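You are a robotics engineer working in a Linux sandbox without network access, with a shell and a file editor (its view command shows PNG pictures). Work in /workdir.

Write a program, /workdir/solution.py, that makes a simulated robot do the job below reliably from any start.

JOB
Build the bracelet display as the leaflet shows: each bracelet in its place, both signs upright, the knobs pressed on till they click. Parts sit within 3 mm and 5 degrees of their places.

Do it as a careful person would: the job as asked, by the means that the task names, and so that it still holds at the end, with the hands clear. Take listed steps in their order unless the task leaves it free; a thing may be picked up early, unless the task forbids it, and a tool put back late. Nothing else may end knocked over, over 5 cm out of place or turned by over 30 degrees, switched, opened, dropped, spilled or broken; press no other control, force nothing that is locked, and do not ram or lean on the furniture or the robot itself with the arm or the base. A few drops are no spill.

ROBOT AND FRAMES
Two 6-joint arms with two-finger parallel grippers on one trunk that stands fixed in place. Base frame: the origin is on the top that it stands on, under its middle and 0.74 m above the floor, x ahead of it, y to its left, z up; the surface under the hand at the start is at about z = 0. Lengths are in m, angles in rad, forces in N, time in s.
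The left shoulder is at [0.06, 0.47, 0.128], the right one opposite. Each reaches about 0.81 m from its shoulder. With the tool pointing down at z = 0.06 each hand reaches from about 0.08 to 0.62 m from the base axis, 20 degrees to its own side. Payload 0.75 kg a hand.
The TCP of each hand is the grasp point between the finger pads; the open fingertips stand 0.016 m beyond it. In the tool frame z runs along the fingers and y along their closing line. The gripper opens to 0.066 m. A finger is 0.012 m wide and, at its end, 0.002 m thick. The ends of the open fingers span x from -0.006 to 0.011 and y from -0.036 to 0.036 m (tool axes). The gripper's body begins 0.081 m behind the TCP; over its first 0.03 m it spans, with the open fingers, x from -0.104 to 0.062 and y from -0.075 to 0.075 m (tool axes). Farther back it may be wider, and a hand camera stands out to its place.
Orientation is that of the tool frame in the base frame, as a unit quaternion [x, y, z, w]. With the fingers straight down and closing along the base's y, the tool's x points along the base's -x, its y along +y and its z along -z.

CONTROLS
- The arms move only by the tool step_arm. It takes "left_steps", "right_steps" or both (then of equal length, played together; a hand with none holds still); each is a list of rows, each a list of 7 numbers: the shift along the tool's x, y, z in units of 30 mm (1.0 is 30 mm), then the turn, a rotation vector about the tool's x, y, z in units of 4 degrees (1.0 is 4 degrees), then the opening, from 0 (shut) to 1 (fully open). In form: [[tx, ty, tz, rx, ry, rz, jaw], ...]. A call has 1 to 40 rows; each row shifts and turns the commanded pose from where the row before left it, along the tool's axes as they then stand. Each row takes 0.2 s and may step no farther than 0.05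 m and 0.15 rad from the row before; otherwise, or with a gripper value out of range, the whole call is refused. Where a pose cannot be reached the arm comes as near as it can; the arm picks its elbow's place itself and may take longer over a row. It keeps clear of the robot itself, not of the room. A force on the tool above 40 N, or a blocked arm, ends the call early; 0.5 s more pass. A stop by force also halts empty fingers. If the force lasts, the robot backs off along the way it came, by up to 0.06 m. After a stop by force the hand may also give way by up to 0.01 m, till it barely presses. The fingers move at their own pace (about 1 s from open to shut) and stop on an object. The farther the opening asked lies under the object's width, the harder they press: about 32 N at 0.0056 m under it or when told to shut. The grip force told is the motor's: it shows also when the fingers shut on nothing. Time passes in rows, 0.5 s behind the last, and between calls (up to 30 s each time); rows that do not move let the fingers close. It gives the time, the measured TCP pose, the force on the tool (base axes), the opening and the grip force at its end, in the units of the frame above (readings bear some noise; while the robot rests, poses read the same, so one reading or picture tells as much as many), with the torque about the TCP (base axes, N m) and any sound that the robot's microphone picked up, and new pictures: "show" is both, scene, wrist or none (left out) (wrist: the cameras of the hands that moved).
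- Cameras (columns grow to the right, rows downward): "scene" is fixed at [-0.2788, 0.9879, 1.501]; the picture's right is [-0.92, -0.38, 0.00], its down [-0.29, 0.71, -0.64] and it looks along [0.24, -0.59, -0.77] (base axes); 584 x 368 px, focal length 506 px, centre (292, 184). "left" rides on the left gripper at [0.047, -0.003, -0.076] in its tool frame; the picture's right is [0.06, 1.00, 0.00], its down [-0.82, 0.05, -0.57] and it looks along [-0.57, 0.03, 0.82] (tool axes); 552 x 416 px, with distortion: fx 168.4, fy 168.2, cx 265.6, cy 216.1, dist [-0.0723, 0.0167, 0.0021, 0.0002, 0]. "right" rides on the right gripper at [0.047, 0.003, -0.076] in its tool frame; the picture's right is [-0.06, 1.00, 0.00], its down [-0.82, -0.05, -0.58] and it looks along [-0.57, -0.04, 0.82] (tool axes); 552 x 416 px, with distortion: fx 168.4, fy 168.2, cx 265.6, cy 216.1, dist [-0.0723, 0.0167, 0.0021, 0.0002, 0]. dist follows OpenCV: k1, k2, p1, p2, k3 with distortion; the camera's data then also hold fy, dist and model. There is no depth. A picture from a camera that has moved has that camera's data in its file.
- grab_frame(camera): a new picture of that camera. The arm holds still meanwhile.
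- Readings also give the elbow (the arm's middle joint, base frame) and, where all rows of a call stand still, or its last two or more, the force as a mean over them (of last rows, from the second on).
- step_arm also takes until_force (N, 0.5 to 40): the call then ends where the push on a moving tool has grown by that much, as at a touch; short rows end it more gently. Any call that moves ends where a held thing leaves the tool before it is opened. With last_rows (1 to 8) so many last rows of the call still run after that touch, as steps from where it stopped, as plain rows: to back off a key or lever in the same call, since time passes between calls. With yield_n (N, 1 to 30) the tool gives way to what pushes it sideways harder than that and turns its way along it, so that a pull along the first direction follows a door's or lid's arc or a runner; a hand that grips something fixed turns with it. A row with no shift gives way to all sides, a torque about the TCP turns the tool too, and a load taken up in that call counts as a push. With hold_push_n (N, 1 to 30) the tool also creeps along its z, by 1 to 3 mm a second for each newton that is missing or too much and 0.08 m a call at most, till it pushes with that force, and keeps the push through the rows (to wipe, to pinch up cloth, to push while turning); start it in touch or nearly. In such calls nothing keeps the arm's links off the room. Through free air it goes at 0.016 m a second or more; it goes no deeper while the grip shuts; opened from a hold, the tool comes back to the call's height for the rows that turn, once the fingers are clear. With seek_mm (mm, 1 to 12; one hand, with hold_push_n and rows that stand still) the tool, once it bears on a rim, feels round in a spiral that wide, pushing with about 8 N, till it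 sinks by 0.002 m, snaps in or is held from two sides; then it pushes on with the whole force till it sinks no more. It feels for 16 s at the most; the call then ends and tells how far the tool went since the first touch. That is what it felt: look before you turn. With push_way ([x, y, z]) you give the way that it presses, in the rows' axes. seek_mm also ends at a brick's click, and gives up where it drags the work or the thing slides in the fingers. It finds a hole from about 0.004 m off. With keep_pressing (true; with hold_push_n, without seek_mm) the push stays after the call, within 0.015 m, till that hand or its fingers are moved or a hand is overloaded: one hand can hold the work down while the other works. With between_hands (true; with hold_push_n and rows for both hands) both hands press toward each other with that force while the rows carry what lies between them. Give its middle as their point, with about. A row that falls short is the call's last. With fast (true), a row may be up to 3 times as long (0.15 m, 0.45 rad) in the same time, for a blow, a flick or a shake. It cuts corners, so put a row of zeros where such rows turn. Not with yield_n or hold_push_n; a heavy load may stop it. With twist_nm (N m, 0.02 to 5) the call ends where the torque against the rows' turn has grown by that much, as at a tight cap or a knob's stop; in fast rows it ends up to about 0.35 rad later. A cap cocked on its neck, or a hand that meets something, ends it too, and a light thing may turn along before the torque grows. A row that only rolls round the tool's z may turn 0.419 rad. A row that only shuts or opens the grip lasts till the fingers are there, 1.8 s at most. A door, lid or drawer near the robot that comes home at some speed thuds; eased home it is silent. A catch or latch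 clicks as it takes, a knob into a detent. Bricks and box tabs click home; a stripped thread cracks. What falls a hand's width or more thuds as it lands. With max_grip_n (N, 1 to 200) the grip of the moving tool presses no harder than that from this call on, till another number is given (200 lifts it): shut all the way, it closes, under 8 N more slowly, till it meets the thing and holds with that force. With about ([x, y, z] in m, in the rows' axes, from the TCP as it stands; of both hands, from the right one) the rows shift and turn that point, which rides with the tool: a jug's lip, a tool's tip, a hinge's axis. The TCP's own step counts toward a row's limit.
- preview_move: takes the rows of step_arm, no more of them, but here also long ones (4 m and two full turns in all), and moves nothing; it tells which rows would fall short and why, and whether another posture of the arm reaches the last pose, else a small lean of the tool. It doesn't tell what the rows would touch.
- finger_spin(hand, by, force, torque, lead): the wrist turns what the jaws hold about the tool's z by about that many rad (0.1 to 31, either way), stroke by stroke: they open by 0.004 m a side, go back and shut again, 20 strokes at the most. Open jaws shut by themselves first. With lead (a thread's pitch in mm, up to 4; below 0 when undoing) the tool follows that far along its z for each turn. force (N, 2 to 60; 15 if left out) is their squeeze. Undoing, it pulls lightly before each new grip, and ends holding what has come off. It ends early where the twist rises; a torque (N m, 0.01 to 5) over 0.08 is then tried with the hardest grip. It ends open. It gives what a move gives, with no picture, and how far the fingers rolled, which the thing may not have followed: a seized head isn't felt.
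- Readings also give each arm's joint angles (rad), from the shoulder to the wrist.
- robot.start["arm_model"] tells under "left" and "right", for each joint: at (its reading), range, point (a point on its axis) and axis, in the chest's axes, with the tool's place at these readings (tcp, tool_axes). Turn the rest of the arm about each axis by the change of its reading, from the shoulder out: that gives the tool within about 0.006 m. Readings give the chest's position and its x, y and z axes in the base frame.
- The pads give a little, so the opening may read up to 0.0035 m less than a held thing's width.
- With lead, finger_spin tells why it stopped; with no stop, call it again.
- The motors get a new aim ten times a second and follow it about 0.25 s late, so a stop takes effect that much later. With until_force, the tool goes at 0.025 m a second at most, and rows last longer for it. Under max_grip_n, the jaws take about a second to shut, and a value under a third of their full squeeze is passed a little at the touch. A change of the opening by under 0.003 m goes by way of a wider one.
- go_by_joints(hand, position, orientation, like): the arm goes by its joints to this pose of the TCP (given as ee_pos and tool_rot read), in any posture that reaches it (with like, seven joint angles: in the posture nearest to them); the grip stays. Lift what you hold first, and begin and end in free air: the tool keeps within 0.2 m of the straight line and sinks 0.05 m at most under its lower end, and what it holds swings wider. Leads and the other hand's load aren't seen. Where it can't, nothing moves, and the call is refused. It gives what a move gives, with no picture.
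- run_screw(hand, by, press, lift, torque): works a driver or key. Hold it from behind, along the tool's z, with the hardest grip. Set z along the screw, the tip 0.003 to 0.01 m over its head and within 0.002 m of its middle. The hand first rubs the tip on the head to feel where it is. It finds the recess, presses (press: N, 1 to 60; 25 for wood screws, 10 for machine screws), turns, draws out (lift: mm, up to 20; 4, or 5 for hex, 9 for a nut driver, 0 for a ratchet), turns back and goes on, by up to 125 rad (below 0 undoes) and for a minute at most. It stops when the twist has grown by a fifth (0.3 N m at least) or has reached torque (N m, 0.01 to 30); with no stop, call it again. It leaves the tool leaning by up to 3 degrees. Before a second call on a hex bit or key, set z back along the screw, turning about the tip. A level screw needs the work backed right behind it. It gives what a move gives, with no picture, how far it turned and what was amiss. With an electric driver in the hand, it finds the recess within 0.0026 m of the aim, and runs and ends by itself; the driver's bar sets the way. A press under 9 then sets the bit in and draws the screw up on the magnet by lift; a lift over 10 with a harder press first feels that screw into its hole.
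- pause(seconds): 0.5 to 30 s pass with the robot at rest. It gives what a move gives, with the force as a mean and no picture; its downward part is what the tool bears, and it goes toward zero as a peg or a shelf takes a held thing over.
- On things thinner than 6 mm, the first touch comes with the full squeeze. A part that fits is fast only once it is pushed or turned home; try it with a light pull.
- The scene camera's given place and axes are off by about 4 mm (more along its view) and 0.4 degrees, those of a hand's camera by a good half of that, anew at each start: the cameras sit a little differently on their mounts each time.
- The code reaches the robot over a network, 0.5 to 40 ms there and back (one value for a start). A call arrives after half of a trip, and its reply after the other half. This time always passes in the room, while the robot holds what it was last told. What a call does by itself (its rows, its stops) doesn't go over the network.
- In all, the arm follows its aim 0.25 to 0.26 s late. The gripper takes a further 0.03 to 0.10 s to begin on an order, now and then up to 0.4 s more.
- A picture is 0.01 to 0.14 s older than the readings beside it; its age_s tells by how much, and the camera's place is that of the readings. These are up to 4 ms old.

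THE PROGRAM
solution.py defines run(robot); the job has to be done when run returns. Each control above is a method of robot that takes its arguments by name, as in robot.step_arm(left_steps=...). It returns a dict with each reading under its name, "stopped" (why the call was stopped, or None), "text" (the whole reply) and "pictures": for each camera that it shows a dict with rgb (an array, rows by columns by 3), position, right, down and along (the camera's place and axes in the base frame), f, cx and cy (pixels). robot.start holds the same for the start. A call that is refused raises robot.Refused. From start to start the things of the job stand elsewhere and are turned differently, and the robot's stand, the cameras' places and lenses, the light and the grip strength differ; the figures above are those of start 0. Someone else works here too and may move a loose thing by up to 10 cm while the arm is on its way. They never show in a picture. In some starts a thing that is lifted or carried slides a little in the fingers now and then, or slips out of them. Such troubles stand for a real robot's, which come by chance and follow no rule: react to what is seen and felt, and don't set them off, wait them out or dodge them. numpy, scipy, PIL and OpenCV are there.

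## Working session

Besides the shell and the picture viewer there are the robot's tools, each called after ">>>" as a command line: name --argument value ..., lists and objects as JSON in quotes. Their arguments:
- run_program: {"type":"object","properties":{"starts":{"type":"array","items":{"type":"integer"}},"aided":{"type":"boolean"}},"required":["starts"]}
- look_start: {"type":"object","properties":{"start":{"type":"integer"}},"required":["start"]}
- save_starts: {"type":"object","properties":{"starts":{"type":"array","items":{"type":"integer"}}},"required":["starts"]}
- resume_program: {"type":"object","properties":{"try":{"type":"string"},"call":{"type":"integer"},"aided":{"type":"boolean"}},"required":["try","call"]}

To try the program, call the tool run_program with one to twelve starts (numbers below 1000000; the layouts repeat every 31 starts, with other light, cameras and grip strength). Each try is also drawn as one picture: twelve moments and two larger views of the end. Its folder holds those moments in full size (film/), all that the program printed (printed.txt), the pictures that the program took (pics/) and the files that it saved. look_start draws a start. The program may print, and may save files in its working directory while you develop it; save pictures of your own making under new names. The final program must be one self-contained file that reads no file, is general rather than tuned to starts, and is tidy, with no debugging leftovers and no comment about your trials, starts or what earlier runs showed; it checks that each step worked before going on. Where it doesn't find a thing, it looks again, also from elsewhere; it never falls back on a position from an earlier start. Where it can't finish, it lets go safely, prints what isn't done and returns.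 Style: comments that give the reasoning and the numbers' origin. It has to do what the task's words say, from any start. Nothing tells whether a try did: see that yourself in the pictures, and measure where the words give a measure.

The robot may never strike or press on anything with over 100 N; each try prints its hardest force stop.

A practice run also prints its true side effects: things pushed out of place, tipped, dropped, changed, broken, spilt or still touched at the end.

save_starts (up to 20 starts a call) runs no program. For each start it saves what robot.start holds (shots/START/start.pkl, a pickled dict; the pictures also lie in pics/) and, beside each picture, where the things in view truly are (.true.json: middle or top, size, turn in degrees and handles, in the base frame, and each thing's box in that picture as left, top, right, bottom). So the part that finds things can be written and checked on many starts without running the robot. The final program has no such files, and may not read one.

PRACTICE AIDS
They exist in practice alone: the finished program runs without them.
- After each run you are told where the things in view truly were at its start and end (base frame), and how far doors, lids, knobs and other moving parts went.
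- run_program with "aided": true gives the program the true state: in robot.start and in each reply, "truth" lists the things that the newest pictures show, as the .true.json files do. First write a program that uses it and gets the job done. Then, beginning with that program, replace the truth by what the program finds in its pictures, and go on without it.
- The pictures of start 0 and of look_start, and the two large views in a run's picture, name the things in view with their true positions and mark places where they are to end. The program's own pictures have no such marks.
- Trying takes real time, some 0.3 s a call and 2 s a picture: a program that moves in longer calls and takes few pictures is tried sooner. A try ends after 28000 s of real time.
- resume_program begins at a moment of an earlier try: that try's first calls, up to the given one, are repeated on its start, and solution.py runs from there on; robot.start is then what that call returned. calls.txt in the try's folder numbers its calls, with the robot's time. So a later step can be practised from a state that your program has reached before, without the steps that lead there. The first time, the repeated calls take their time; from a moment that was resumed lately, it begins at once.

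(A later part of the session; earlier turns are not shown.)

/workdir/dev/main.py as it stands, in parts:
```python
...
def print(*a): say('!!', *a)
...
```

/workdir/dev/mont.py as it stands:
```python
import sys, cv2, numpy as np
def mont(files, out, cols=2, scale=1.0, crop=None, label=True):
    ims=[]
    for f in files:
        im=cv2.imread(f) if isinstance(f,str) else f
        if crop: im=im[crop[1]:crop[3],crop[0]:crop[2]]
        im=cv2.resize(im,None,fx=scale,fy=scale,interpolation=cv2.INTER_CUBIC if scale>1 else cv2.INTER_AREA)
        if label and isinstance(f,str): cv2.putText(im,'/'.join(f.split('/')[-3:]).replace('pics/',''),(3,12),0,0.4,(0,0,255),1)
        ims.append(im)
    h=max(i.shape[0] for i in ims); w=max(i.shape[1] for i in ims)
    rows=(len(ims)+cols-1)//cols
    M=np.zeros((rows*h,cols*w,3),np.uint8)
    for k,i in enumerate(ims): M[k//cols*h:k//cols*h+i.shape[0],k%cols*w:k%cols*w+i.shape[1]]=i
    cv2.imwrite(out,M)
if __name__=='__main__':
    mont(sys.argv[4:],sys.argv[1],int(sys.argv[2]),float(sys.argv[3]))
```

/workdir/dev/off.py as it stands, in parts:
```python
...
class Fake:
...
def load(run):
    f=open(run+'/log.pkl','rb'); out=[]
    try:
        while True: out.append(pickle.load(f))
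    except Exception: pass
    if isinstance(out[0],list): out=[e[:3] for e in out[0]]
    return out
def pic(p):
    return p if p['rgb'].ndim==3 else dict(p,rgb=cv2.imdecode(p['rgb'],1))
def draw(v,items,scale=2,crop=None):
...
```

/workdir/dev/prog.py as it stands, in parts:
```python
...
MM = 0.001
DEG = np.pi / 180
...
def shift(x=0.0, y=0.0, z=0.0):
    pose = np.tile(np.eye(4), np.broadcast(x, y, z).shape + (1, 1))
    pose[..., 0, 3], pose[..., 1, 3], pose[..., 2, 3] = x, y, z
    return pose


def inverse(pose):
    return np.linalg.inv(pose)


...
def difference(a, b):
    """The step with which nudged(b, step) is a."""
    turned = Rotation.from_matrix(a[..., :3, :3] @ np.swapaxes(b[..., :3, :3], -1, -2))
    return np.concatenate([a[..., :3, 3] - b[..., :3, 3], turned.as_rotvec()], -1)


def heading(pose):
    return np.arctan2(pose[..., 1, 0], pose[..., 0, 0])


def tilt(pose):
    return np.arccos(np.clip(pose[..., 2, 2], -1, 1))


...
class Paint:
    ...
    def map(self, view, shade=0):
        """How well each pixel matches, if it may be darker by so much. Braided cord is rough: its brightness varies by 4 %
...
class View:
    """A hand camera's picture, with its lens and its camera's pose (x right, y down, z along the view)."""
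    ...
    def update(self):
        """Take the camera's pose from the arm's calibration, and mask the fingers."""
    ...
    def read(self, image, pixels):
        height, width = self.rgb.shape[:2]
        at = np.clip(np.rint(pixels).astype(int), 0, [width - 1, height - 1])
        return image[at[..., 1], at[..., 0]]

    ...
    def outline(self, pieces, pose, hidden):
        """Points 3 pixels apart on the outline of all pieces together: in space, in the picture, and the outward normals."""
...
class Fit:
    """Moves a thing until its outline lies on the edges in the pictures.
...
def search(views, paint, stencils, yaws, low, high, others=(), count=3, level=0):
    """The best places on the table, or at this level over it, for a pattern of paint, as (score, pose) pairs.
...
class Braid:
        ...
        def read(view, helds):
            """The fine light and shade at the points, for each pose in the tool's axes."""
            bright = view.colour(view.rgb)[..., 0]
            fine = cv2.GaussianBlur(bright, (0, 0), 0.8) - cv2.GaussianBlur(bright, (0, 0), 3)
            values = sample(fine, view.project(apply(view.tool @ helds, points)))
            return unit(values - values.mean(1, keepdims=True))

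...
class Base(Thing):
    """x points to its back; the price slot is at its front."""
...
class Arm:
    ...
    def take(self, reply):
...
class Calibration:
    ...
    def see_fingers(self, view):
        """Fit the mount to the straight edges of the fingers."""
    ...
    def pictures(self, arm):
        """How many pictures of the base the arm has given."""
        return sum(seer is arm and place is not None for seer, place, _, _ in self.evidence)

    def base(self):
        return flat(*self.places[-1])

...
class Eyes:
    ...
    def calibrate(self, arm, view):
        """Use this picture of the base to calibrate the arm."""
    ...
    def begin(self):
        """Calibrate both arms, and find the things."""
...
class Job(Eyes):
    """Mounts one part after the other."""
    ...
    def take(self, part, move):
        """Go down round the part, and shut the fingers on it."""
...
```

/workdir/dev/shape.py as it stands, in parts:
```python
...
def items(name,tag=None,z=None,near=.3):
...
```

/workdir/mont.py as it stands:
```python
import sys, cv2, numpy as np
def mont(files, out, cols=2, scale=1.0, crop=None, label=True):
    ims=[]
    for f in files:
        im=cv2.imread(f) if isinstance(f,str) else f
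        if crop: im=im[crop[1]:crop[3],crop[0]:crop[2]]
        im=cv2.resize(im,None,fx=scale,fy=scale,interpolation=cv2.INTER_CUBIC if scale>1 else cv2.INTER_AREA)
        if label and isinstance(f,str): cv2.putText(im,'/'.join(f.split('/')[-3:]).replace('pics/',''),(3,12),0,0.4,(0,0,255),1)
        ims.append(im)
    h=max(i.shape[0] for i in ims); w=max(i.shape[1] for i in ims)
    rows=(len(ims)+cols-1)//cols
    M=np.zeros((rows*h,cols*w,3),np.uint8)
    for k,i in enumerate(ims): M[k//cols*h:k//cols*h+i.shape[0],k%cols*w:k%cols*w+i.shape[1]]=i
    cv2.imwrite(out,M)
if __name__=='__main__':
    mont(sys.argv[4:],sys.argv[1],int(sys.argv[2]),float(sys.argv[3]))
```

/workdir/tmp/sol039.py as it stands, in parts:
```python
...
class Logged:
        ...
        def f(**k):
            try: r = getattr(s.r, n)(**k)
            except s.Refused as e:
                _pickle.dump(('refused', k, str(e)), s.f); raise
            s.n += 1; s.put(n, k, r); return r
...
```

```bash
cd /workdir && cat dev/replay.py; cat dev/logtail.py; sed -n 80,140p dev/off.py; cat src/30_arm.py
```

```text
# python3 dev/replay.py rundir : runs the current solution.py against the logged replies, in tmp/replay
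import sys,os,pickle,runpy,cv2,shutil
run=os.path.abspath(sys.argv[1]); f=open(run+'/log.pkl','rb')
class End(BaseException): pass
class R:
    class Refused(Exception): pass
    def __init__(s): s.start=s.next('start')
    def next(s,name):
        while True:
            try: e=pickle.load(f)
            except EOFError: raise End()
            if e[0]=='note': continue
            if e[0]=='refused': raise s.Refused(e[2])
            if e[0]!=name: print('diverged',e[0],name); raise End()
            r=e[2]; r['pictures']={c:dict(p,rgb=cv2.imdecode(p['rgb'],1)) for c,p in r['pictures'].items()}; return r
    def __getattr__(s,n): return lambda **k: s.next(n)
shutil.rmtree('/workdir/tmp/replay',True); os.makedirs('/workdir/tmp/replay'); os.chdir('/workdir/tmp/replay')
try: runpy.run_path('/workdir/solution.py')['run'](R())
except End: pass


import pickle as _pickle, time as _time
class Logged:
    """dev only: records every call (without pixels; they are in pics/)"""
    def __init__(s, robot):
        s.r = robot; s.start = robot.start; s.Refused = robot.Refused; s.f = open('log.pkl', 'wb'); s.n = 0; s.truth = []; s.put('start', {}, robot.start)
    def put(s, n, k, r):
        s.t = r.get('t') or getattr(s, 't', 0); t = r.get('truth'); s.truth = (t['things'] if isinstance(t, dict) else t) if t else s.truth
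        r = dict(r); r['pictures'] = {c: dict(p, rgb=cv2.imencode('.png', p['rgb'])[1]) for c, p in r.get('pictures', {}).items()}
        _pickle.dump((n, k, r), s.f); s.f.flush()
    def note(s, name, **k): _pickle.dump(('note', name, k), s.f)
    def __getattr__(s, n):
        def f(**k):
            try: r = getattr(s.r, n)(**k)
            except s.Refused as e:
                _pickle.dump(('refused', k, str(e)), s.f); raise
            s.n += 1; s.put(n, k, r); return r
        return f
_out = open('out.txt', 'w', buffering=1)
def say(*a): _out.write(' '.join(map(str, a)) + '\n')
np.set_printoptions(linewidth=200, suppress=True, precision=1)
    V=[]
    for e in load(run):
        if e[0] in('note','refused'): continue
        r=e[2]
        if 'right_joint angles' in r and e[0]!='grab_frame':
            for a in job.arms: a.take(r)
        for a in job.arms:
            if a.side in r['pictures']: V.append(View(pic(r['pictures'][a.side]),a)); V[-1].truth=r.get('truth')
    return V
def cases(run):
    """{k: (note, views)} of a run with the wrapping harness"""
    log=load(run); rb=Fake(log[0][2]); arms={s:Arm(rb,s) for s in('right','left')}; raw=[]; out={}
    for e in log:
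        if e[0]=='refused': continue
        if e[0]=='note':
            n=e[2]; A=arms[n['side']]; A.offsets,A.mount=n['offsets'],n['mount']; V=[]
            for p,j,o,t in raw[-n['n']:]:
                A.joints,A.opening=j,o; V.append(View(pic(p),A)); V[-1].truth=t['things'] if isinstance(t,dict) else t
            out[n['k']]=(n,V); continue
        r=e[2]
        if e[0]!='grab_frame': last=r
        for s,A in arms.items():
            if s in r['pictures']: A.take(last); raw.append((r['pictures'][s],A.joints,A.opening,r.get('truth')))
    return out
def things(note):
    T=[Base('base'),Leaflet('leaflet'),Holder('sign holder')]+parts_in_order()
    for t,(p,m) in zip(T,note['things']): t.pose,t.mounted=p,m
    return T
def truerr(view,T,thing,pose):
    """truth - mine (mm), through the base"""
    b=[x for x in view.truth if x['name']=='display base']; ts=[x for x in view.truth if x['name']==thing.name]
    if not b or not ts: return np.full(3,np.nan)
    b=b[0]; M=T[0].pose@inverse(flat(b['centre'][0],b['centre'][1],(b['yaw']+90)*DEG))
    h=np.vstack(thing.hull()); c=apply(pose,(h.min(0)+h.max(0))/2)
    return min((apply(M,np.array(x['centre']))-c for x in ts),key=np.linalg.norm)*1e3


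# ------------------------------------------------------------------ an arm

class Interrupted(Exception):
    """A step can't go on as it was planned."""


class Arm:
    """Kinematics and motion. Joint angles are as the motors read them; poses are the true ones."""

    JOINTS = [0, 1, 3, 4, 5, 6]      # the third of the seven listed joints does not move
    COUNT = 0.0015                   # rad: one step of an encoder
    GIVE = np.array([4, 3.5, 3.5, 14, 14, 14]) / 1000      # rad per N m, from how far the joints sag under the arm's weight

    def __init__(self, robot, side):
        self.robot, self.side = robot, side
        start = robot.start
        model = start["arm_model"][side]
        points = np.array(model["point"])
        self.shoulder = points[1] + start["chest position"]
        upper = points[3] - points[1]
        self.upper, self.fore = np.linalg.norm(upper), np.linalg.norm(points[5] - points[3])
        self.hand = np.linalg.norm(model["tcp"] - points[5])
        self.sign = np.where([1, 0, 0, 1, 0, 1], np.sign(model["axis"][0][2]), 1.0)      # the left arm is mirrored
        waist = self.sign[0] * model["at"][0]
        self.crook = np.arctan2(upper[:2] @ [np.cos(waist), np.sin(waist)], upper[2]) - model["at"][1]
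        self.limits = np.array(model["range"])[self.JOINTS]
        self.offsets = np.zeros(6)      # true angles less read ones; calibration finds them
        self.heard = []
        self.take(start)
        # The task's figures for the camera's mount; calibration refines it.
        self.given_mount = shift(47 * MM, 2.9 * MM * self.sign[0], -75.4 * MM)
        self.given_mount[:3, :3] = Rotation.from_matrix(np.array(
            [[-0.06, -0.817, -0.5736], [0.9982, -0.049, -0.0348], [0, -0.5746, 0.8184]])
            * np.outer([1, self.sign[0], 1], [self.sign[0], 1, 1])).as_matrix()
        self.mount = self.given_mount
        self.aim = self.command = self.joints
        self.command_known = False
        self.way = np.ones(6)           # which way each joint was last driven; 0: it is to stay where it is
        self.learnt = np.zeros((2, 6))  # what the lag has beyond the usual, for each way
        self.jaw, self.parked = 1.0, False
        self.part = self.held = None    # what is in the fingers, and its pose in the tool's axes

    def take(self, reply):
        self.reply = reply
        joints = np.array(reply[self.side + "_joint angles"])[self.JOINTS]
        # The tool's pose is told more finely than the angles (0.1 mm against 1.5 mrad), so it is used to refine them.
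        pose = shift(*reply[self.side + "_ee_pos"])
        pose[:3, :3] = Rotation.from_quat(reply[self.side + "_tool_rot"]).as_matrix()
        gaps = difference(self.forward(joints + 1e-6 * np.eye(7, 6, -1)), pose) / np.repeat([0.1 * MM, 0.7e-3], 3)
        slopes = (gaps[1:] - gaps[0]) / 1e-6
        self.joints = joints - np.linalg.solve(slopes @ slopes.T + np.eye(6) / 1.5e-3 ** 2, slopes @ gaps[0])
        self.opening = reply[self.side + "_grip_width"]
        self.heard += [reply["heard"]] if "heard" in reply else []

    def forward(self, angles):
        q = np.moveaxis(angles * self.sign, -1, 0)
        return (shift(*self.shoulder) @ turn(2, q[0]) @ turn(1, q[1] + self.crook) @ shift(z=self.upper)
                @ turn(1, q[2] - self.crook) @ shift(z=self.fore)
                @ turn(2, q[3]) @ turn(1, q[4]) @ turn(2, q[5]) @ shift(z=self.hand))

    def tool(self, joints=None):
        return self.forward((self.joints if joints is None else joints) + self.offsets)

    def balls(self, joints, opening, load=None):
        """Balls round the hand with its load (given in tool axes), and round the forearm and the upper arm."""
        finger = FINGER_BALLS + [0, opening / 2, 0, 0]
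        tool = self.tool(joints)
        hand = moved(tool, np.vstack([finger, finger * [1, -1, 1, 1], PALM_BALLS] + ([] if load is None else [load])))
        upper_arm = shift(*self.shoulder) @ turn(2, self.sign[0] * joints[..., 0]) @ turn(1, joints[..., 1] + self.crook)
        elbow, wrist = apply(upper_arm, self.upper * UP), apply(tool, -self.hand * UP)
        links = [np.insert(a + share * (b - a), 3, 0.04, -1)      # in the pictures the links are under 8 cm thick
                 for a, b in ((wrist, elbow), (elbow, self.shoulder)) for share in (0.2, 0.4, 0.6, 0.8, 1)]
        return hand, np.stack(links[:5], -2), np.stack(links[5:], -2)

    def solve(self, pose):
        """Joints (elbow up) for the pose(s), and the room left to the nearest limit in rad; below 0: out of reach."""
        wrist = pose[..., :3, 3] - self.hand * pose[..., :3, 2] - self.shoulder
        waist, radius = np.arctan2(wrist[..., 1], wrist[..., 0]), np.hypot(wrist[..., 0], wrist[..., 1])
        cosine = ((wrist ** 2).sum(-1) - self.upper ** 2 - self.fore ** 2) / (2 * self.upper * self.fore)
        bend = np.arccos(np.clip(cosine, -1, 1))
        rise = np.arctan2(radius, wrist[..., 2]) - np.arctan2(self.fore * np.sin(bend), self.upper + self.fore * np.cos(bend))
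        rest = turn(1, -rise - bend) @ turn(2, -waist) @ pose
        joints = self.sign * np.stack([waist, rise - self.crook, bend + self.crook, np.arctan2(rest[..., 1, 2], rest[..., 0, 2]),
                                       np.arccos(np.clip(rest[..., 2, 2], -1, 1)), np.arctan2(rest[..., 2, 1], -rest[..., 2, 0])], -1)
        joints = joints - self.offsets
        room = np.minimum(joints - self.limits[:, 0], self.limits[:, 1] - joints).min(-1) - 0.06      # 0.06: the largest lag
        # A nearly straight elbow or wrist turns small moves into wide swings.
        room = np.minimum(room, np.minimum((np.where(cosine < 1, bend, 1 - cosine) - 0.4) / 3, joints[..., 4] - 0.3))
        return joints, np.minimum(room, 1.9 - np.abs(joints[..., 3]))

    def raised(self, joints, height, inwards=0.0):
        """The posture with the tool that much higher; drawn in towards the shoulder as far as is asked, or needed."""
        tool = self.tool(joints)
        for back in np.arange(inwards, 0.2, 0.02):
            found, room = self.solve(shift(*(height * UP - back * unit(tool[:3, 3] - self.shoulder) * [1, 1, 0])) @ tool)
            if room > -0.05 and np.abs(found - joints).max() < 1.5:
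                return found
        return joints

    def lag(self, joints, way):
        """How far a command has to lead the joints that are driven this way: sag and friction, as measured in free air."""
        radius = self.upper * np.sin(joints[1] + self.crook) + self.fore * np.sin(joints[1] + joints[2])
        sag = np.array([0, -49 * radius, -5, 0, 0, 0])
        friction = np.array([3, 11 + 17 * radius, 9, 3, 3, 3.5])
        return (sag + way * friction) / 1000 + (self.learnt * [1 + way, 1 - way]).sum(0) / 2

    def rows_to(self, command):
        """The rows that take the commanded pose to these joint angles."""
        for count in itertools.count(int(np.abs(command - self.command).sum() / 0.3) + 1):
            poses = self.forward(np.linspace(self.command, command, count + 1))
            steps = inverse(poses[:-1]) @ poses[1:]
            shifts, turns = steps[:, :3, 3], Rotation.from_matrix(steps[:, :3, :3]).as_rotvec()
            if np.linalg.norm(shifts, axis=1).max() < 0.045 and np.linalg.norm(turns, axis=1).max() < 0.14:      # a row's limits
                break
        rows = np.c_[shifts / 0.03, turns / (4 * DEG), np.full(count, self.jaw)].tolist()
        self.command = command
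        return rows

    def send(self, rows, **options):
        for first in range(0, len(rows), 40):
            try:
                self.take(self.robot.step_arm(**{self.side + "_steps": rows[first:first + 40]}, **options))
                trouble = self.reply["stopped"] or ("short" in self.reply["text"] and "a pose was not reached")
            except self.robot.Refused as refusal:
                trouble = str(refusal)
            if trouble:
                self.lose_command()
                raise Interrupted(trouble)

    def lose_command(self):
        """The robot has moved the commanded pose by itself: guess it, until anchor() sets it anew."""
        self.command = self.joints + (self.lag(self.joints, self.way) + self.lag(self.joints, -self.way)) / 2
        self.command_known = False

    def anchor(self):
        """Rows are relative; go_by_joints is absolute, so it makes the commanded pose known. Free air only."""
        if not self.command_known:
            pose = self.forward(self.command)
            with contextlib.suppress(self.robot.Refused):      # then the guess has to do until the next time
                self.take(self.robot.go_by_joints(hand=self.side, position=pose[:3, 3].tolist(),
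                                                  orientation=Rotation.from_matrix(pose[:3, :3]).as_quat().tolist(),
                                                  like=np.insert(self.command, 2, 0).tolist()))
                self.command_known = not self.reply["stopped"]

    def follow(self, path, still=0, **options):
        """Drive through these joint angles, each joint led by its lag."""
        rows, last, self.aim = [], self.joints, path[-1]
        for joints in path:
            moving = np.abs(joints - last) > self.COUNT
            self.way = np.where(moving, np.sign(joints - last), self.way)
            last = np.where(moving, joints, last)
            rows += self.rows_to(joints + self.lag(joints, self.way))
        self.send(rows + [[0.0] * 6 + [self.jaw]] * still, **options)

    def line(self, pose, step=0.02, start=None):
        """Joints along the straight line to the pose."""
        start = self.tool() if start is None else start
        way = difference(pose, start)
        count = int(max(np.linalg.norm(way[:3]) / step, np.linalg.norm(way[3:]) / 0.12)) + 1
        joints, room = self.solve(np.array([nudged(start, way * k / count) for k in range(1, count + 1)]))
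        if room.min() < -0.05 or np.abs(np.diff(joints, axis=0)).max(initial=0) > 1:
            raise Interrupted("a pose is out of reach")
        return joints

    def rise(self, height):
        """Straight up, as far as the arm reaches."""
        for step in np.diff(np.linspace(0, height, int(height / 0.04) + 2)):
            self.follow(np.linspace(self.joints, self.raised(self.joints, step), 4)[1:])

    def settle(self, pose, point=TIP):
        """Come to rest with this point of the tool within 0.5 mm of its place, and 1.5 mm of its height; gives the error left.

        What is left in free air is lag that wasn't allowed for, and is learnt; not so if the tool stays too high: that is a touch.
        """
        before, held_up = self.learnt.copy(), 0
        for _ in range(12):
            self.learnt = np.clip(self.learnt + 0.5 * np.array([self.way > 0, self.way < 0]) * (self.aim - self.joints), -0.015, 0.015)
            error = apply(self.tool(), point) - apply(pose, point)
            held_up = held_up + 1 if error[2] > 1.5 * MM else 0
            off = np.hypot(*error[:2]) if abs(error[2]) < 1.5 * MM else np.inf
            if held_up == 5:
                self.learnt = before
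            if held_up == 5 or off < 0.5 * MM:
                break
            aim = self.solve(pose)[0]
            if off < 3 * MM:      # the large joints stick, and then jump by 2 mm: they are relieved, and the wrist does the rest
                levers = (apply(self.tool(self.joints + 1e-6 * np.eye(6)[3:5]), point) - apply(self.tool(), point))[:, :2] / 1e-6
                aim[:5] = self.joints[:5] - np.r_[0, 0, 0, np.linalg.solve(levers.T, error[:2])]
                self.way = self.way * (np.abs(aim - self.joints) > self.COUNT)
            self.follow([aim])
        return error

    def press(self, pose, force):
        """Press straight down from this pose. A command that just lay lower would push outwards too, as the joints give unequally."""
        joints = self.solve(pose)[0]
        levers = (self.tool(joints) - self.tool(joints + 1e-6 * np.eye(6)))[:, 2, 3] / 1e-6
        self.way = np.where(np.abs(levers) > 0.02, np.sign(levers), self.way)
        self.send(self.rows_to(joints + self.lag(joints, self.way) + self.GIVE * levers * force))

    def grip(self, opening):
        """A row that only moves the fingers lasts till they are there."""
        self.jaw = float(np.clip(opening / FULL_OPENING, 0, 1))
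        self.send([[0.0] * 6 + [self.jaw]])

    def look(self):
        return View(self.robot.grab_frame(camera=self.side)["pictures"][self.side], self)
```

```bash
cd /workdir/dev && cat > t124.py <<'EOF'
# replay begin() of a logged run with the current src, printing the calibration's steps
from off import *
import prog
class End(BaseException): pass
class R:
    class Refused(Exception): pass
    def __init__(s,run): s.f=open(run+'/log.pkl','rb'); s.n=-1; s.start=s.next('start')
    def next(s,name):
        while True:
            try: e=pickle.load(s.f)
            except EOFError: raise End()
            if e[0]=='note': continue
            if e[0]=='refused': raise s.Refused(e[2])
            if e[0]!=name: print('diverged',e[0],name); raise End()
            s.n+=1; r=e[2]; r['pictures']={c:pic(p) for c,p in r['pictures'].items()}; return r
    def __getattr__(s,n): return lambda **k: s.next(n)
def trace(run,show=True):
    rb=R(run); job=Job(rb); old=job.calibrate; ims=[]; F=prog.Fit
    def cal(arm,view):
        fits=[]; prog.Fit=lambda *a,**k: fits.append(F(*a,**k)) or fits[-1]
        r=old(arm,view); prog.Fit=F; f=max(fits,key=lambda f:f.support)
        if show: print(rb.n,arm.side,r,' '.join('%.2f/%d'%(x.support,x.shown) for x in fits),'pose',f.pose[:3,3]*1e3,'%.0f t%.1f'%(heading(f.pose)/DEG,tilt(f.pose)/DEG),len(job.calibration.places),arm.offsets*1e3)
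        ims.append((arm.side,r,draw(view,[(Base.faces,f.pose)],1))); return r
    job.calibrate=cal
    try: job.begin()
    except (Interrupted,End) as e: print('EXC',e)
    return job,ims
if __name__=='__main__':
    job,ims=trace('/workdir/runs/'+sys.argv[1])
    L=[i for s,r,i in ims if s=='left']; L+=[0*L[0]]*(-len(L)%3)
    cv2.imwrite('/workdir/tmp/a.png',np.vstack([np.hstack(L[i:i+3]) for i in range(0,len(L),3)]))
EOF
python3 t124.py 044_start230; python3 t124.py 045_start230
```

```text
5 right True 0.78/104 0.76/104 0.78/104 0.76/104 pose [367.5  -96.91  -5.74] 1 t4.1 1 [ 20.17  -7.84 -10.15 -51.95   3.63  -3.05]
11 right True 0.97/162 pose [379.32 -94.75   2.01] 3 t3.3 1 [ -1.7   -5.13   6.2    4.06 -28.73  -0.83]
13 right True 0.82/134 pose [377.83 -90.06   3.72] 1 t1.5 1 [ -2.11   0.13   0.92   3.37 -32.76 -10.83]
15 right True 0.92/135 pose [384.79 -81.66   1.1 ] 0 t1.1 1 [ -0.77  -2.36   3.37  -1.91 -31.65   9.92]
17 right True 0.92/171 pose [381.74 -83.51  -0.84] 0 t0.3 1 [ -1.01  -2.59   2.46  -1.83 -31.64   9.73]
19 right True 0.96/152 pose [382.99 -82.9   -0.8 ] 0 t0.3 1 [ -1.16  -2.22   1.17  -1.91 -30.46  11.54]
21 right True 0.73/134 pose [381.95 -92.33   1.73] -0 t2.4 1 [ -1.93  -4.44   3.95  -2.28 -30.13  11.63]
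23 right True 0.99/137 pose [383.24 -84.29   0.39] -0 t0.5 1 [ -2.53  -3.72   3.4   -0.98 -30.02  11.44]
26 left True 0.57/88 1.00/98 0.83/99 1.00/98 0.83/99 pose [351.81 -98.62  12.64] -1 t4.5 1 [ 23.88   3.58  -3.27 -76.85   9.06  52.04]
32 left True 1.00/173 pose [373.77 -79.95   0.02] 1 t0.4 1 [ 19.72   2.95  -0.08 -75.72   2.43  42.55]
34 left True 0.99/146 pose [377.36 -78.34  -1.81] 0 t0.1 1 [ 20.56   5.85  -5.64 -77.94   3.26  40.61]
36 left True 0.99/141 pose [380.09 -80.76   1.2 ] 0 t0.4 1 [ 23.13   3.96  -2.94 -81.01   4.17  45.48]
38 left True 0.93/152 pose [376.4  -79.63  -0.31] 0 t0.3 1 [ 23.48   2.31  -0.15 -81.45   2.72  46.95]
40 left True 1.00/130 pose [377.05 -79.51   1.45] 0 t0.1 1 [ 23.56   1.81   0.93 -81.8    1.96  46.69]
42 left True 0.96/129 pose [377.17 -79.62  -0.87] -0 t0.7 1 [ 23.37   1.64   0.74 -81.8    2.56  46.2 ]
44 left True 1.00/158 pose [376.2  -79.21  -0.53] 0 t0.2 1 [ 23.2    1.53   0.62 -81.82   2.98  46.06]
5 right True 0.77/104 0.77/104 0.77/104 0.77/104 pose [366.71 -96.72  -5.89] -179 t4.2 1 [ 19.93  -7.77  -9.19 -51.39   0.33  -0.7 ]
11 right True 0.86/162 pose [380.09 -94.45   1.38] -178 t3.0 1 [ -0.46  -5.85   5.03   0.63 -26.65   2.81]
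13 right True 0.83/136 pose [378.14 -89.53   5.59] -180 t1.7 1 [ -1.47  -2.73   4.81   2.1  -33.48  -6.86]
15 right True 0.79/136 pose [383.68 -82.7    0.1 ] -180 t0.8 1 [ -0.11  -5.12   6.51  -2.47 -32.84   8.39]
17 right True 0.70/173 pose [382.03 -88.4    2.41] -180 t3.2 1 [ -3.    -3.22   7.5   -1.42 -31.91  11.48]
19 right True 0.85/150 pose [383.3  -84.8   -2.07] 180 t0.4 1 [ -2.68  -3.05   4.33  -1.83 -30.8   13.35]
21 right True 0.74/133 pose [381.44 -93.37   1.2 ] 179 t2.2 1 [ -3.22  -5.17   7.7   -1.96 -30.38  13.19]
23 right True 0.85/136 pose [383.33 -87.08  -2.03] -180 t0.3 1 [ -3.65  -5.03   6.27  -1.39 -29.7   12.02]
26 left True 0.60/88 1.00/98 0.84/98 1.00/98 0.84/98 pose [351.47 -97.73  12.55] -2 t4.4 1 [  334.55   -12.35   -67.23   -55.19  -229.87 -1683.91]
32 left False 0.11/145 0.61/30 0.57/37 0.60/33 0.57/37 pose [639.53 132.09  18.51] 96 t6.9 1 [  334.55   -12.35   -67.23   -55.19  -229.87 -1683.91]
34 left False 0.16/138 0.41/61 0.40/61 0.38/16 0.34/24 pose [217.4   26.34 -13.19] 139 t4.9 1 [  334.55   -12.35   -67.23   -55.19  -229.87 -1683.91]
36 left False 0.13/139 0.40/49 0.34/52 0.36/57 0.36/56 pose [  -9.19 -381.86    1.74] 153 t6.4 1 [  334.55   -12.35   -67.23   -55.19  -229.87 -1683.91]
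38 left False 0.16/127 0.52/118 0.52/121 0.20/104 0.33/80 pose [124.   163.48 -34.23] 67 t12.7 1 [  334.55   -12.35   -67.23   -55.19  -229.87 -1683.91]
40 left False 0.13/136 0.49/67 0.47/69 0.48/67 0.48/68 pose [-92.49 182.67 -37.11] 96 t0.7 1 [  334.55   -12.35   -67.23   -55.19  -229.87 -1683.91]
43 left False 0.13/155 0.41/54 0.50/52 0.44/55 0.50/53 pose [403.53 158.36  18.73] -81 t14.1 1 [  334.55   -12.35   -67.23   -55.19  -229.87 -1683.91]
45 left False 0.11/119 0.61/36 0.72/36 0.62/36 0.68/36 pose [ 501.28 -612.24    6.6 ] -128 t11.9 1 [  334.55   -12.35   -67.23   -55.19  -229.87 -1683.91]
47 left False 0.12/140 0.24/44 0.26/40 0.27/37 0.37/23 pose [ 312.5  -205.51   24.11] -143 t2.9 1 [  334.55   -12.35   -67.23   -55.19  -229.87 -1683.91]
49 left False 0.09/167 0.37/68 0.33/66 0.25/66 0.31/71 pose [ 270.38 -146.72  -19.81] 108 t7.6 1 [  334.55   -12.35   -67.23   -55.19  -229.87 -1683.91]
51 left False 0.11/170 0.42/78 0.39/80 0.35/92 0.35/88 pose [ 216.76 -201.84  -51.53] 11 t2.9 1 [  334.55   -12.35   -67.23   -55.19  -229.87 -1683.91]
EXC the left hand's camera doesn't get to see the base
```

```bash
cd /workdir/dev; cat > t125.py <<'EOF'
from t124 import *
job,ims=trace('/workdir/runs/044_start230',False)
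L=[i for s,r,i in ims if s=='right']; L=[L[0],L[2],L[6],L[1]]
cv2.imwrite('/workdir/tmp/a.png',cv2.resize(np.vstack([np.hstack(L[:2]),np.hstack(L[2:])]),None,fx=1.4,fy=1.4,interpolation=cv2.INTER_CUBIC))
EOF
python3 t125.py
```

```text
(no output)
```

View /workdir/tmp/a.png

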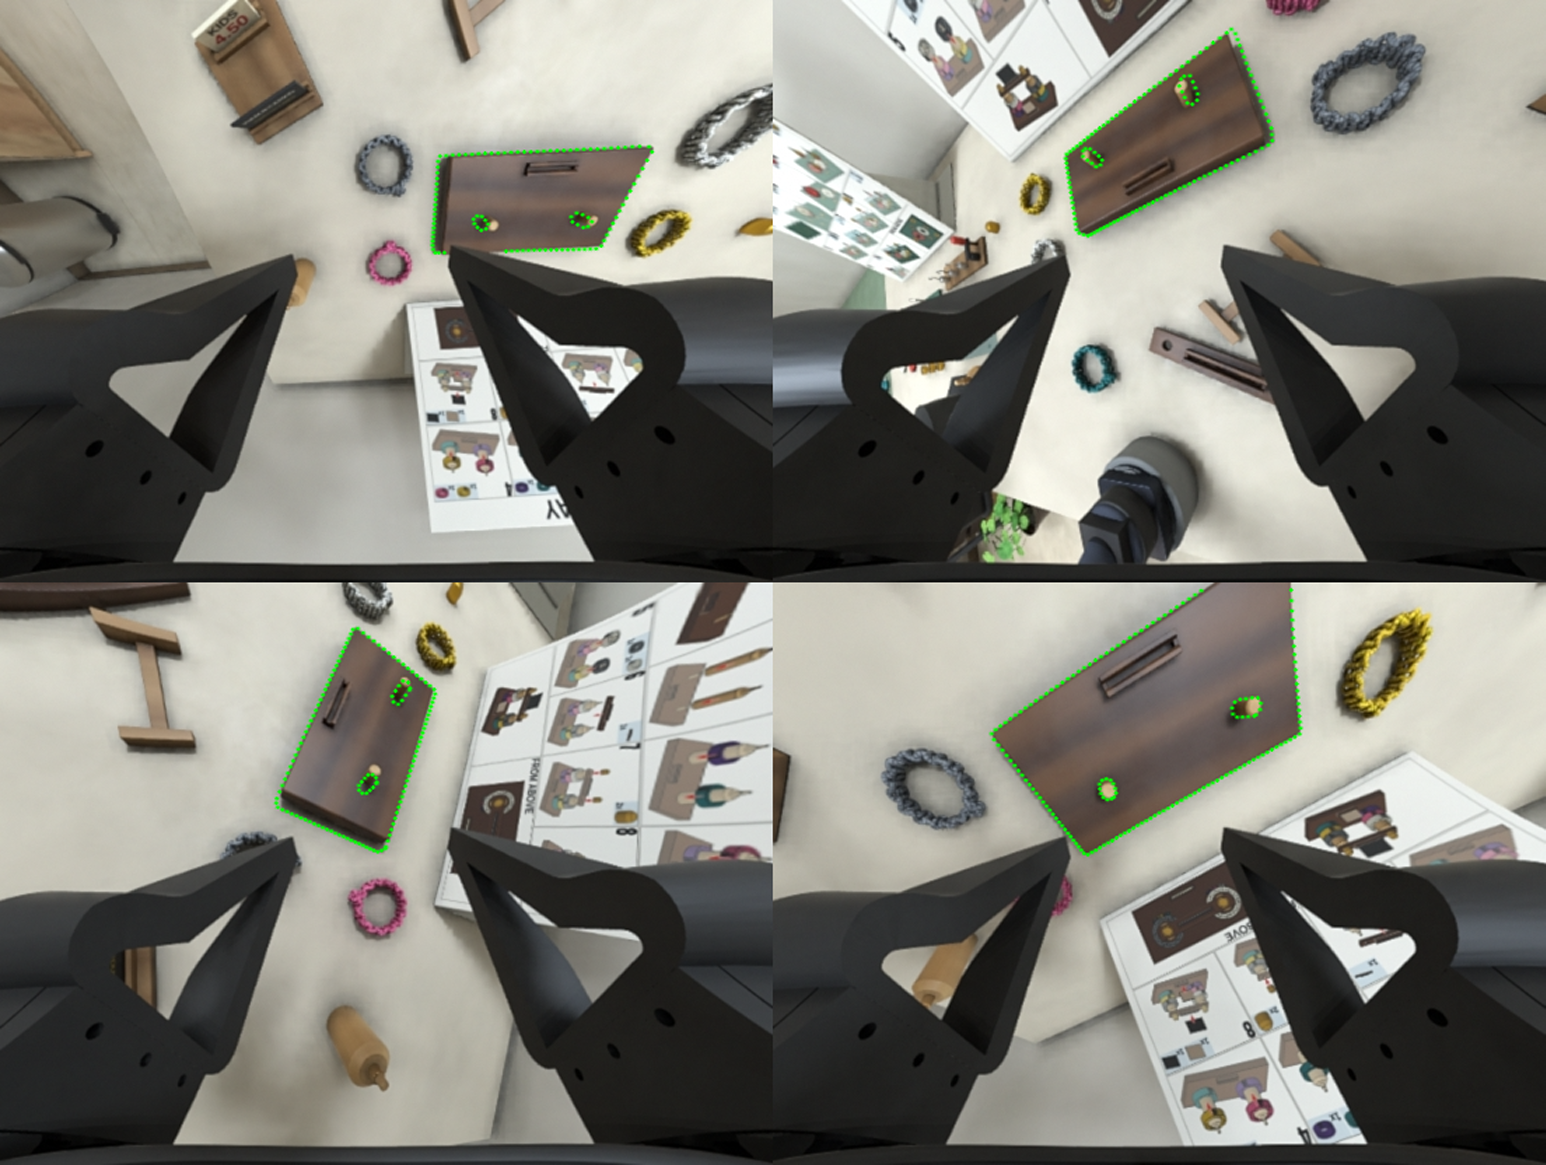

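```bash
cd /workdir/dev && cat > t126.py <<'EOF'
# extract the pictures of begin() from all logged runs
from off import *
import os
from multiprocessing import Pool
def one(run):
    out='/workdir/tmp/cal_%s.pkl'%os.path.basename(run)
    if os.path.exists(out): return run,1
    try: t=open(run+'/out.txt').read()
    except Exception: return run,0
    import re
    m=re.search(r'CHECKPOINT 0 call (\d+)',t)
    if not re.search(r'^begin',t,re.M) and 'get to see' not in t: return run,0
    N=int(m.group(1)) if m else 53
    f=open(run+'/log.pkl','rb'); start=pickle.load(f)[2]; n=0; seq=[]
    while n<N:
        try: e=pickle.load(f)
        except EOFError: break
        if e[0] in('note','refused'): continue
        n+=1; r=e[2]
        if e[0]!='grab_frame': last={k:v for k,v in r.items() if k not in('pictures','truth')}
        else:
            for side,p in r['pictures'].items():
                if side!='scene': seq.append((side,last,p,r.get('truth')))
    pickle.dump((start,seq),open(out,'wb')); return run,len(seq)
if __name__=='__main__':
    runs=sorted(r for r in glob.glob('/workdir/runs/0*') if int(os.path.basename(r)[:3])>=26 and os.path.exists(r+'/log.pkl'))
    with Pool(os.cpu_count()) as p: R=p.map(one,runs)
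    print(os.cpu_count(),len(runs),sum(n>0 for _,n in R),sorted(set(n for _,n in R)))
EOF
timeout 500 python3 t126.py; df -h /workdir | tail -1; du -sh /workdir/tmp
```

```text
2 79 77 [0, 20, 21, 23, 24, 26]
/dev/vda        252G   18G   64G  22% /
1.9G	/workdir/tmp
```

```bash
cd /workdir/dev && cat > t127.py <<'EOF'
# run the calibration offline on the extracted pictures with the current src
from off import *
import os,prog
from multiprocessing import Pool
def setup(path):
    start,seq=pickle.load(open(path,'rb')); start=dict(start,pictures={c:pic(p) for c,p in start['pictures'].items()})
    job=Job(Fake(start))
    for arm in job.arms: job.calibration.see_fingers(View(start['pictures'][arm.side],arm))
    return job,start,seq
def one(path):
    job,start,seq=setup(path); F=prog.Fit; count={}; rows=[]; t=time.time(); V=[]
    for side,last,p,truth in seq:
        arm,=[a for a in job.arms if a.side==side]; arm.take(last); k=count[side]=count.get(side,0)+1
        if k<=3 and job.calibration.pictures(arm): continue
        view=View(pic(p),arm); fits=[]; prog.Fit=lambda *a,**k: fits.append(F(*a,**k)) or fits[-1]
        r=job.calibrate(arm,view); prog.Fit=F; f=max(fits,key=lambda f:f.support)
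        other=[x.support for x in fits if x.pose[:3,0]@f.pose[:3,0]<0 and np.linalg.norm((x.pose-f.pose)[:3,3])<.03]
        rows.append((side,r,f.support,max(other+[0]),inverse(view.pose)@f.pose)); V.append(view)
    if hasattr(job,'orient'): job.orient()
    # how well the pictures agree afterwards
    errs=[]
    for v in V:
        v.update(); f=F(job.base,job.base.pose,[v],[5*MM,5*MM,2*MM,.005,.005,.02],5); errs.append((f.support,*difference(f.pose,job.base.pose)[:3]*1e3))
    return os.path.basename(path)[4:-4],[r[:4] for r in rows],np.array(errs),heading(job.base.pose)/DEG,len(job.calibration.places),time.time()-t,[a.offsets for a in job.arms]
if __name__=='__main__':
    paths=sorted(glob.glob('/workdir/tmp/cal_0*.pkl'))
    if len(sys.argv)>2: paths=[p for p in paths if any(p.endswith(a+'.pkl') for a in sys.argv[2:])]
    with Pool(2) as p: R=p.map(one,paths,1)
    pickle.dump(R,open('/workdir/tmp/calres_%s.pkl'%sys.argv[1],'wb'))
    for name,rows,errs,yaw,places,t,_ in R:
        s=np.array([r[2] for r in rows]); e=np.linalg.norm(errs[:,1:3],axis=1)
        if s.min()<.85 or abs(yaw)>20 or len(paths)<9: print(name,'yaw %.0f'%yaw,places,'first %.2f/%.2f'%rows[0][2:4],'low',' '.join('%s%d:%.2f'%(r[0][0],i,r[2]) for i,r in enumerate(rows) if r[2]<.85),'| after sup %.2f err %.1f/%.1f'%(errs[:,0].mean(),np.sqrt((e**2).mean()),e.max()),'%.1fs'%t)
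    E=np.vstack([r[2] for r in R if abs(r[3])<20]); print('all: sup %.3f rms'%E[:,0].mean(),np.sqrt((E[:,1:]**2).mean(0)),'time %.1f'%np.mean([r[5] for r in R]))
EOF
time timeout 570 python3 t127.py old
```

```text
030_start35 yaw 0 1 first 0.76/0.76 low r0:0.76 r2:0.82 r6:0.76 | after sup 0.93 err 0.9/2.7 0.9s
031_start35 yaw 0 1 first 0.78/0.76 low r0:0.78 r2:0.82 r6:0.76 | after sup 0.94 err 0.9/2.4 0.9s
033_start35 yaw 0 1 first 0.76/0.75 low r0:0.76 r2:0.83 r6:0.76 | after sup 0.93 err 0.9/2.6 0.9s
033_start61 yaw -9 1 first 0.97/0.77 low r2:0.83 | after sup 0.97 err 0.7/1.9 0.9s
034_start125 yaw -0 1 first 0.76/0.75 low r0:0.76 r6:0.73 | after sup 0.97 err 0.4/0.7 1.0s
036_start146 yaw 0 1 first 0.97/0.79 low l12:0.85 | after sup 0.97 err 0.5/1.0 0.9s
037_start0 yaw 0 1 first 0.99/0.82 low l12:0.71 | after sup 0.96 err 0.8/1.3 1.3s
037_start11 yaw 0 1 first 0.76/0.75 low r0:0.76 r4:0.80 r6:0.74 | after sup 0.96 err 0.7/1.4 1.0s
037_start13 yaw 0 1 first 0.77/0.75 low r0:0.77 r2:0.83 r6:0.74 | after sup 0.95 err 0.7/1.3 1.3s
037_start14 yaw -3 1 first 0.95/0.80 low r6:0.79 | after sup 0.97 err 0.6/1.1 1.0s
037_start15 yaw 4 1 first 0.96/0.82 low l12:0.78 | after sup 0.96 err 0.6/1.3 0.9s
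037_start3 yaw 6 1 first 0.89/0.73 low r6:0.72 | after sup 0.96 err 0.7/1.3 1.0s
037_start5 yaw -3 2 first 0.76/0.73 low r0:0.76 r2:0.81 r3:0.77 r4:0.70 r6:0.77 | after sup 0.94 err 1.4/3.5 1.5s
037_start8 yaw -22 1 first 0.94/0.77 low  | after sup 0.98 err 1.0/2.5 1.0s
037_start9 yaw -0 1 first 0.93/0.79 low r2:0.81 r6:0.74 | after sup 0.96 err 0.8/2.1 0.9s
038_start11 yaw 0 1 first 0.76/0.76 low r0:0.76 r4:0.79 r6:0.73 | after sup 0.96 err 0.7/1.5 0.9s
038_start13 yaw 0 1 first 0.77/0.74 low r0:0.77 r2:0.84 r6:0.75 | after sup 0.95 err 0.8/1.5 1.2s
038_start15 yaw 3 1 first 0.95/0.81 low l12:0.81 | after sup 0.96 err 0.6/1.4 0.9s
038_start22 yaw 0 1 first 0.96/0.80 low r6:0.75 | after sup 0.98 err 0.5/1.0 0.9s
038_start27 yaw 174 1 first 0.95/0.83 low  | after sup 0.96 err 0.5/1.1 0.9s
038_start6 yaw -36 1 first 0.97/0.81 low r3:0.74 l8:0.80 | after sup 0.96 err 0.6/1.0 0.9s
039_start10 yaw 92 2 first 0.98/0.86 low r1:0.56 r4:0.71 r6:0.66 r7:0.28 r8:0.75 r14:0.82 | after sup 0.94 err 1.2/3.3 3.2s
039_start12 yaw -85 1 first 0.87/0.85 low r2:0.76 r3:0.79 r4:0.77 r6:0.75 l9:0.44 | after sup 0.94 err 1.0/2.3 1.8s
039_start13 yaw 0 1 first 0.77/0.74 low r0:0.77 r2:0.83 r6:0.74 | after sup 0.95 err 0.7/1.4 1.2s
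039_start151 yaw 175 1 first 0.97/0.84 low r2:0.83 r3:0.74 | after sup 0.96 err 1.4/4.1 0.9s
039_start27 yaw 174 1 first 0.94/0.82 low  | after sup 0.96 err 0.7/1.5 0.9s
039_start28 yaw -2 1 first 0.98/0.86 low r4:0.82 r6:0.72 l9:0.81 l10:0.58 | after sup 0.90 err 1.3/3.3 1.6s
039_start3 yaw 6 1 first 0.88/0.73 low r6:0.70 | after sup 0.96 err 0.6/1.3 0.9s
039_start37 yaw -36 1 first 0.97/0.81 low r3:0.70 r4:0.80 | after sup 0.95 err 0.5/0.9 0.9s
039_start7 yaw -18 1 first 0.95/0.75 low r1:0.69 r2:0.66 r4:0.85 | after sup 0.96 err 1.1/3.0 2.9s
039_start8 yaw -22 1 first 0.94/0.77 low  | after sup 0.98 err 0.8/1.7 1.0s
040_start10 yaw 92 1 first 0.98/0.87 low r1:0.55 r4:0.68 | after sup 0.95 err 0.9/2.2 2.5s
040_start12 yaw -85 1 first 0.87/0.85 low r2:0.74 r3:0.78 r4:0.77 r6:0.76 l9:0.42 | after sup 0.94 err 1.0/2.7 1.6s
040_start146 yaw 0 1 first 0.98/0.80 low l12:0.83 | after sup 0.97 err 0.5/1.1 0.9s
040_start151 yaw 174 1 first 0.96/0.84 low r2:0.85 | after sup 0.96 err 0.9/2.9 0.9s
040_start2 yaw -0 1 first 0.99/0.84 low l12:0.72 | after sup 0.97 err 0.5/0.9 0.9s
040_start27 yaw 175 1 first 0.94/0.82 low r2:0.82 | after sup 0.96 err 0.9/2.6 0.9s
040_start28 yaw -2 1 first 0.97/0.86 low r4:0.83 r6:0.75 l9:0.79 | after sup 0.91 err 1.3/3.6 1.2s
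040_start7 yaw -18 1 first 0.98/0.72 low r1:0.66 r2:0.66 | after sup 0.96 err 1.2/3.0 3.2s
042_start163 yaw -22 1 first 0.88/0.76 low r1:0.84 r2:0.73 r4:0.81 r7:0.80 | after sup 0.95 err 1.3/3.2 2.0s
042_start166 yaw 1 1 first 0.76/0.76 low r0:0.76 r2:0.80 r4:0.83 r6:0.72 | after sup 0.94 err 1.0/2.2 0.9s
042_start201 yaw 3 1 first 0.92/0.78 low r6:0.77 l12:0.83 | after sup 0.96 err 0.6/1.2 0.9s
042_start202 yaw 0 1 first 0.78/0.76 low r0:0.78 r2:0.83 r6:0.76 l12:0.67 | after sup 0.95 err 1.0/2.7 1.3s
042_start205 yaw 4 1 first 0.76/0.76 low r0:0.76 r6:0.73 l12:0.84 | after sup 0.94 err 0.9/1.8 0.9s
044_start230 yaw 0 1 first 0.78/0.76 low r0:0.78 r2:0.82 r6:0.73 | after sup 0.95 err 0.8/1.4 1.3s
044_start232 yaw 4 1 first 0.95/0.80 low l12:0.81 | after sup 0.97 err 0.6/1.6 0.9s
044_start234 yaw 2 1 first 0.77/0.74 low r0:0.77 r2:0.81 r6:0.74 l12:0.83 | after sup 0.94 err 1.0/2.3 0.9s
044_start236 yaw 4 1 first 0.77/0.75 low r0:0.77 l12:0.80 | after sup 0.97 err 0.7/1.3 0.9s
044_start238 yaw -1 1 first 0.98/0.81 low l8:0.77 | after sup 0.99 err 0.5/1.2 1.0s
044_start240 yaw -1 1 first 0.92/0.80 low r6:0.77 l12:0.84 | after sup 0.97 err 0.7/1.3 1.0s
044_start242 yaw -2 1 first 0.99/0.84 low r4:0.81 | after sup 0.97 err 0.7/1.5 0.9s
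044_start244 yaw 174 1 first 0.99/0.84 low r2:0.82 | after sup 0.97 err 0.8/2.2 1.0s
044_start246 yaw 1 2 first 0.80/0.77 low r0:0.80 r6:0.72 | after sup 0.96 err 1.1/2.8 0.9s
045_start230 yaw -140 1 first 0.77/0.77 low r0:0.77 r2:0.83 r3:0.79 r4:0.70 r6:0.74 r7:0.85 l9:0.61 l10:0.41 l11:0.40 l12:0.52 l13:0.49 l14:0.50 l15:0.72 l16:0.37 l17:0.37 l18:0.42 | after sup 0.40 err 2.0/4.2 4.3s
045_start231 yaw -3 1 first 0.88/0.77 low r2:0.83 r6:0.77 | after sup 0.96 err 0.8/2.1 1.0s
045_start233 yaw 0 1 first 0.98/0.83 low l12:0.78 | after sup 0.96 err 0.6/1.1 1.0s
045_start234 yaw 2 1 first 0.76/0.75 low r0:0.76 r2:0.82 r6:0.72 | after sup 0.94 err 1.0/2.3 1.0s
045_start236 yaw 4 1 first 0.73/0.73 low r0:0.73 l12:0.82 | after sup 0.98 err 0.6/1.4 0.9s
045_start237 yaw 5 1 first 0.94/0.72 low l12:0.81 | after sup 0.96 err 0.6/1.3 0.9s
045_start239 yaw 0 1 first 0.79/0.74 low r0:0.79 r6:0.74 | after sup 0.96 err 0.7/1.3 0.9s
045_start240 yaw -1 1 first 0.95/0.82 low r6:0.73 l12:0.71 | after sup 0.97 err 0.7/1.0 0.9s
all: sup 0.961 rms [0.52 0.55 0.45] time 1.2
real	0m47.874s
user	1m33.216s
sys	0m0.307s
```

```bash
cd /workdir/dev && cat > t128.py <<'EOF'
from t127 import *
def collect(path):
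    job,start,seq=setup(path); F=prog.Fit; count={}; out=[]
    for side,last,p,truth in seq:
        arm,=[a for a in job.arms if a.side==side]; arm.take(last); k=count[side]=count.get(side,0)+1
        if k<=3 and job.calibration.pictures(arm): continue
        view=View(pic(p),arm); fits=[]; prog.Fit=lambda *a,**k: fits.append(F(*a,**k)) or fits[-1]
        r=job.calibrate(arm,view); prog.Fit=F; f=max(fits,key=lambda f:f.support)
        out.append((view,view.pose.copy(),f.pose,f.support,len(out)))
    res=[]
    for view,cam,pose,s,k in out:
        if s<.88:
            view.update(); good=cam@inverse(view.pose)@job.base.pose; view.pose=cam; view.arm=None; res.append((os.path.basename(path)[4:-4],k,view,pose,s,good))
    return res
if __name__=='__main__':
    paths=[p for p in sorted(glob.glob('/workdir/tmp/cal_0*.pkl')) if '045_start230' not in p]
    with Pool(2) as p: R=sum(p.map(collect,paths,1),[])
    pickle.dump(R,open('/workdir/tmp/lowfits.pkl','wb')); print(len(R))
EOF
timeout 570 python3 t128.py
cat > t129.py <<'EOF'
from off import *
from multiprocessing import Pool
R=pickle.load(open('/workdir/tmp/lowfits.pkl','rb')); B=Base('base'); SP=[.03]*3+[.1]*3
def away(view,pose,f): return shift(*f*(pose-view.pose)[:3,3])@pose
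def cross(d): return [shift(d*MM),shift(-d*MM),shift(0,d*MM),shift(0,-d*MM)]
S={'good5':lambda v,p,g:([g],5),'same16':lambda v,p,g:([p],16),'away4r16':lambda v,p,g:([away(v,p,.04)],16),'away4r6':lambda v,p,g:([away(v,p,.04)],6),'away8r10':lambda v,p,g:([away(v,p,.08)],10),
   'cross8r6':lambda v,p,g:([p@c for c in cross(8)],6),'cross8r10':lambda v,p,g:([p@c for c in cross(8)],10),'awaycross5r6':lambda v,p,g:([away(v,p,.04)@c for c in cross(5)],6),'awaycross5r4':lambda v,p,g:([away(v,p,.04)@c for c in cross(5)],4)}
def one(r):
    name,k,v,p,s,g=r; out=[s]
    for f in S.values():
        G,reach=f(v,p,g); out.append(max([s]+[Fit(B,x,[v],SP,reach).support for x in G]))
    return out
if __name__=='__main__':
    with Pool(2) as p: A=np.array(p.map(one,R))
    for n,c in zip(['orig']+list(S),A.T): print('%-14s mean %.3f  >=.88: %d of %d  >=.8: %d'%(n,c.mean(),(c>=.88).sum(),len(c),(c>=.8).sum()))
EOF
timeout 570 python3 t129.py
```

```text
154
orig           mean 0.775  >=.88: 0 of 154  >=.8: 66
good5          mean 0.876  >=.88: 58 of 154  >=.8: 144
same16         mean 0.782  >=.88: 4 of 154  >=.8: 71
away4r16       mean 0.782  >=.88: 3 of 154  >=.8: 68
away4r6        mean 0.788  >=.88: 7 of 154  >=.8: 73
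away8r10       mean 0.801  >=.88: 20 of 154  >=.8: 79
cross8r6       mean 0.844  >=.88: 54 of 154  >=.8: 106
cross8r10      mean 0.817  >=.88: 29 of 154  >=.8: 89
awaycross5r6   mean 0.851  >=.88: 58 of 154  >=.8: 116
awaycross5r4   mean 0.860  >=.88: 56 of 154  >=.8: 133
```

```bash
cd /workdir/dev && cat > t130.py <<'EOF'
from t129 import *
ims=[]
pick=[r for r in R if (r[0],r[1]) in (('044_start230',0),('044_start230',6),('040_start12',0),('040_start2',12),('039_start10',4),('042_start163',2))]
for name,k,v,p,s,g in pick:
    f=Fit(B,g,[v],SP,5); im=cv2.resize(v.rgb[...,::-1].copy(),None,fx=3,fy=3,interpolation=cv2.INTER_CUBIC); im=np.uint8(255*(im/255.)**.6); allp=[]
    for pose,col in ((p,(0,0,255)),(f.pose,(0,255,0))):
        for pieces,_ in B.faces:
            px=v.outline(pieces,pose,v.hidden)[1]; allp.append(px)
            for q in px[::2]: cv2.circle(im,tuple(np.rint(((q+.5)*3-.5)*16).astype(int)),14,col,-1,cv2.LINE_AA,4)
    allp=np.vstack(allp); c=(allp.min(0)+allp.max(0))/2
    im=cv2.getRectSubPix(im,(560,520),tuple(map(float,c*3))); cv2.putText(im,'%s %d %.2f %.2f'%(name,k,s,f.support),(5,20),0,.6,(255,0,0),2); ims.append(im)
cv2.imwrite('/workdir/tmp/a.png',np.vstack([np.hstack(ims[:3]),np.hstack(ims[3:6])]))
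EOF
python3 t130.py
```

```text
(no output)
```

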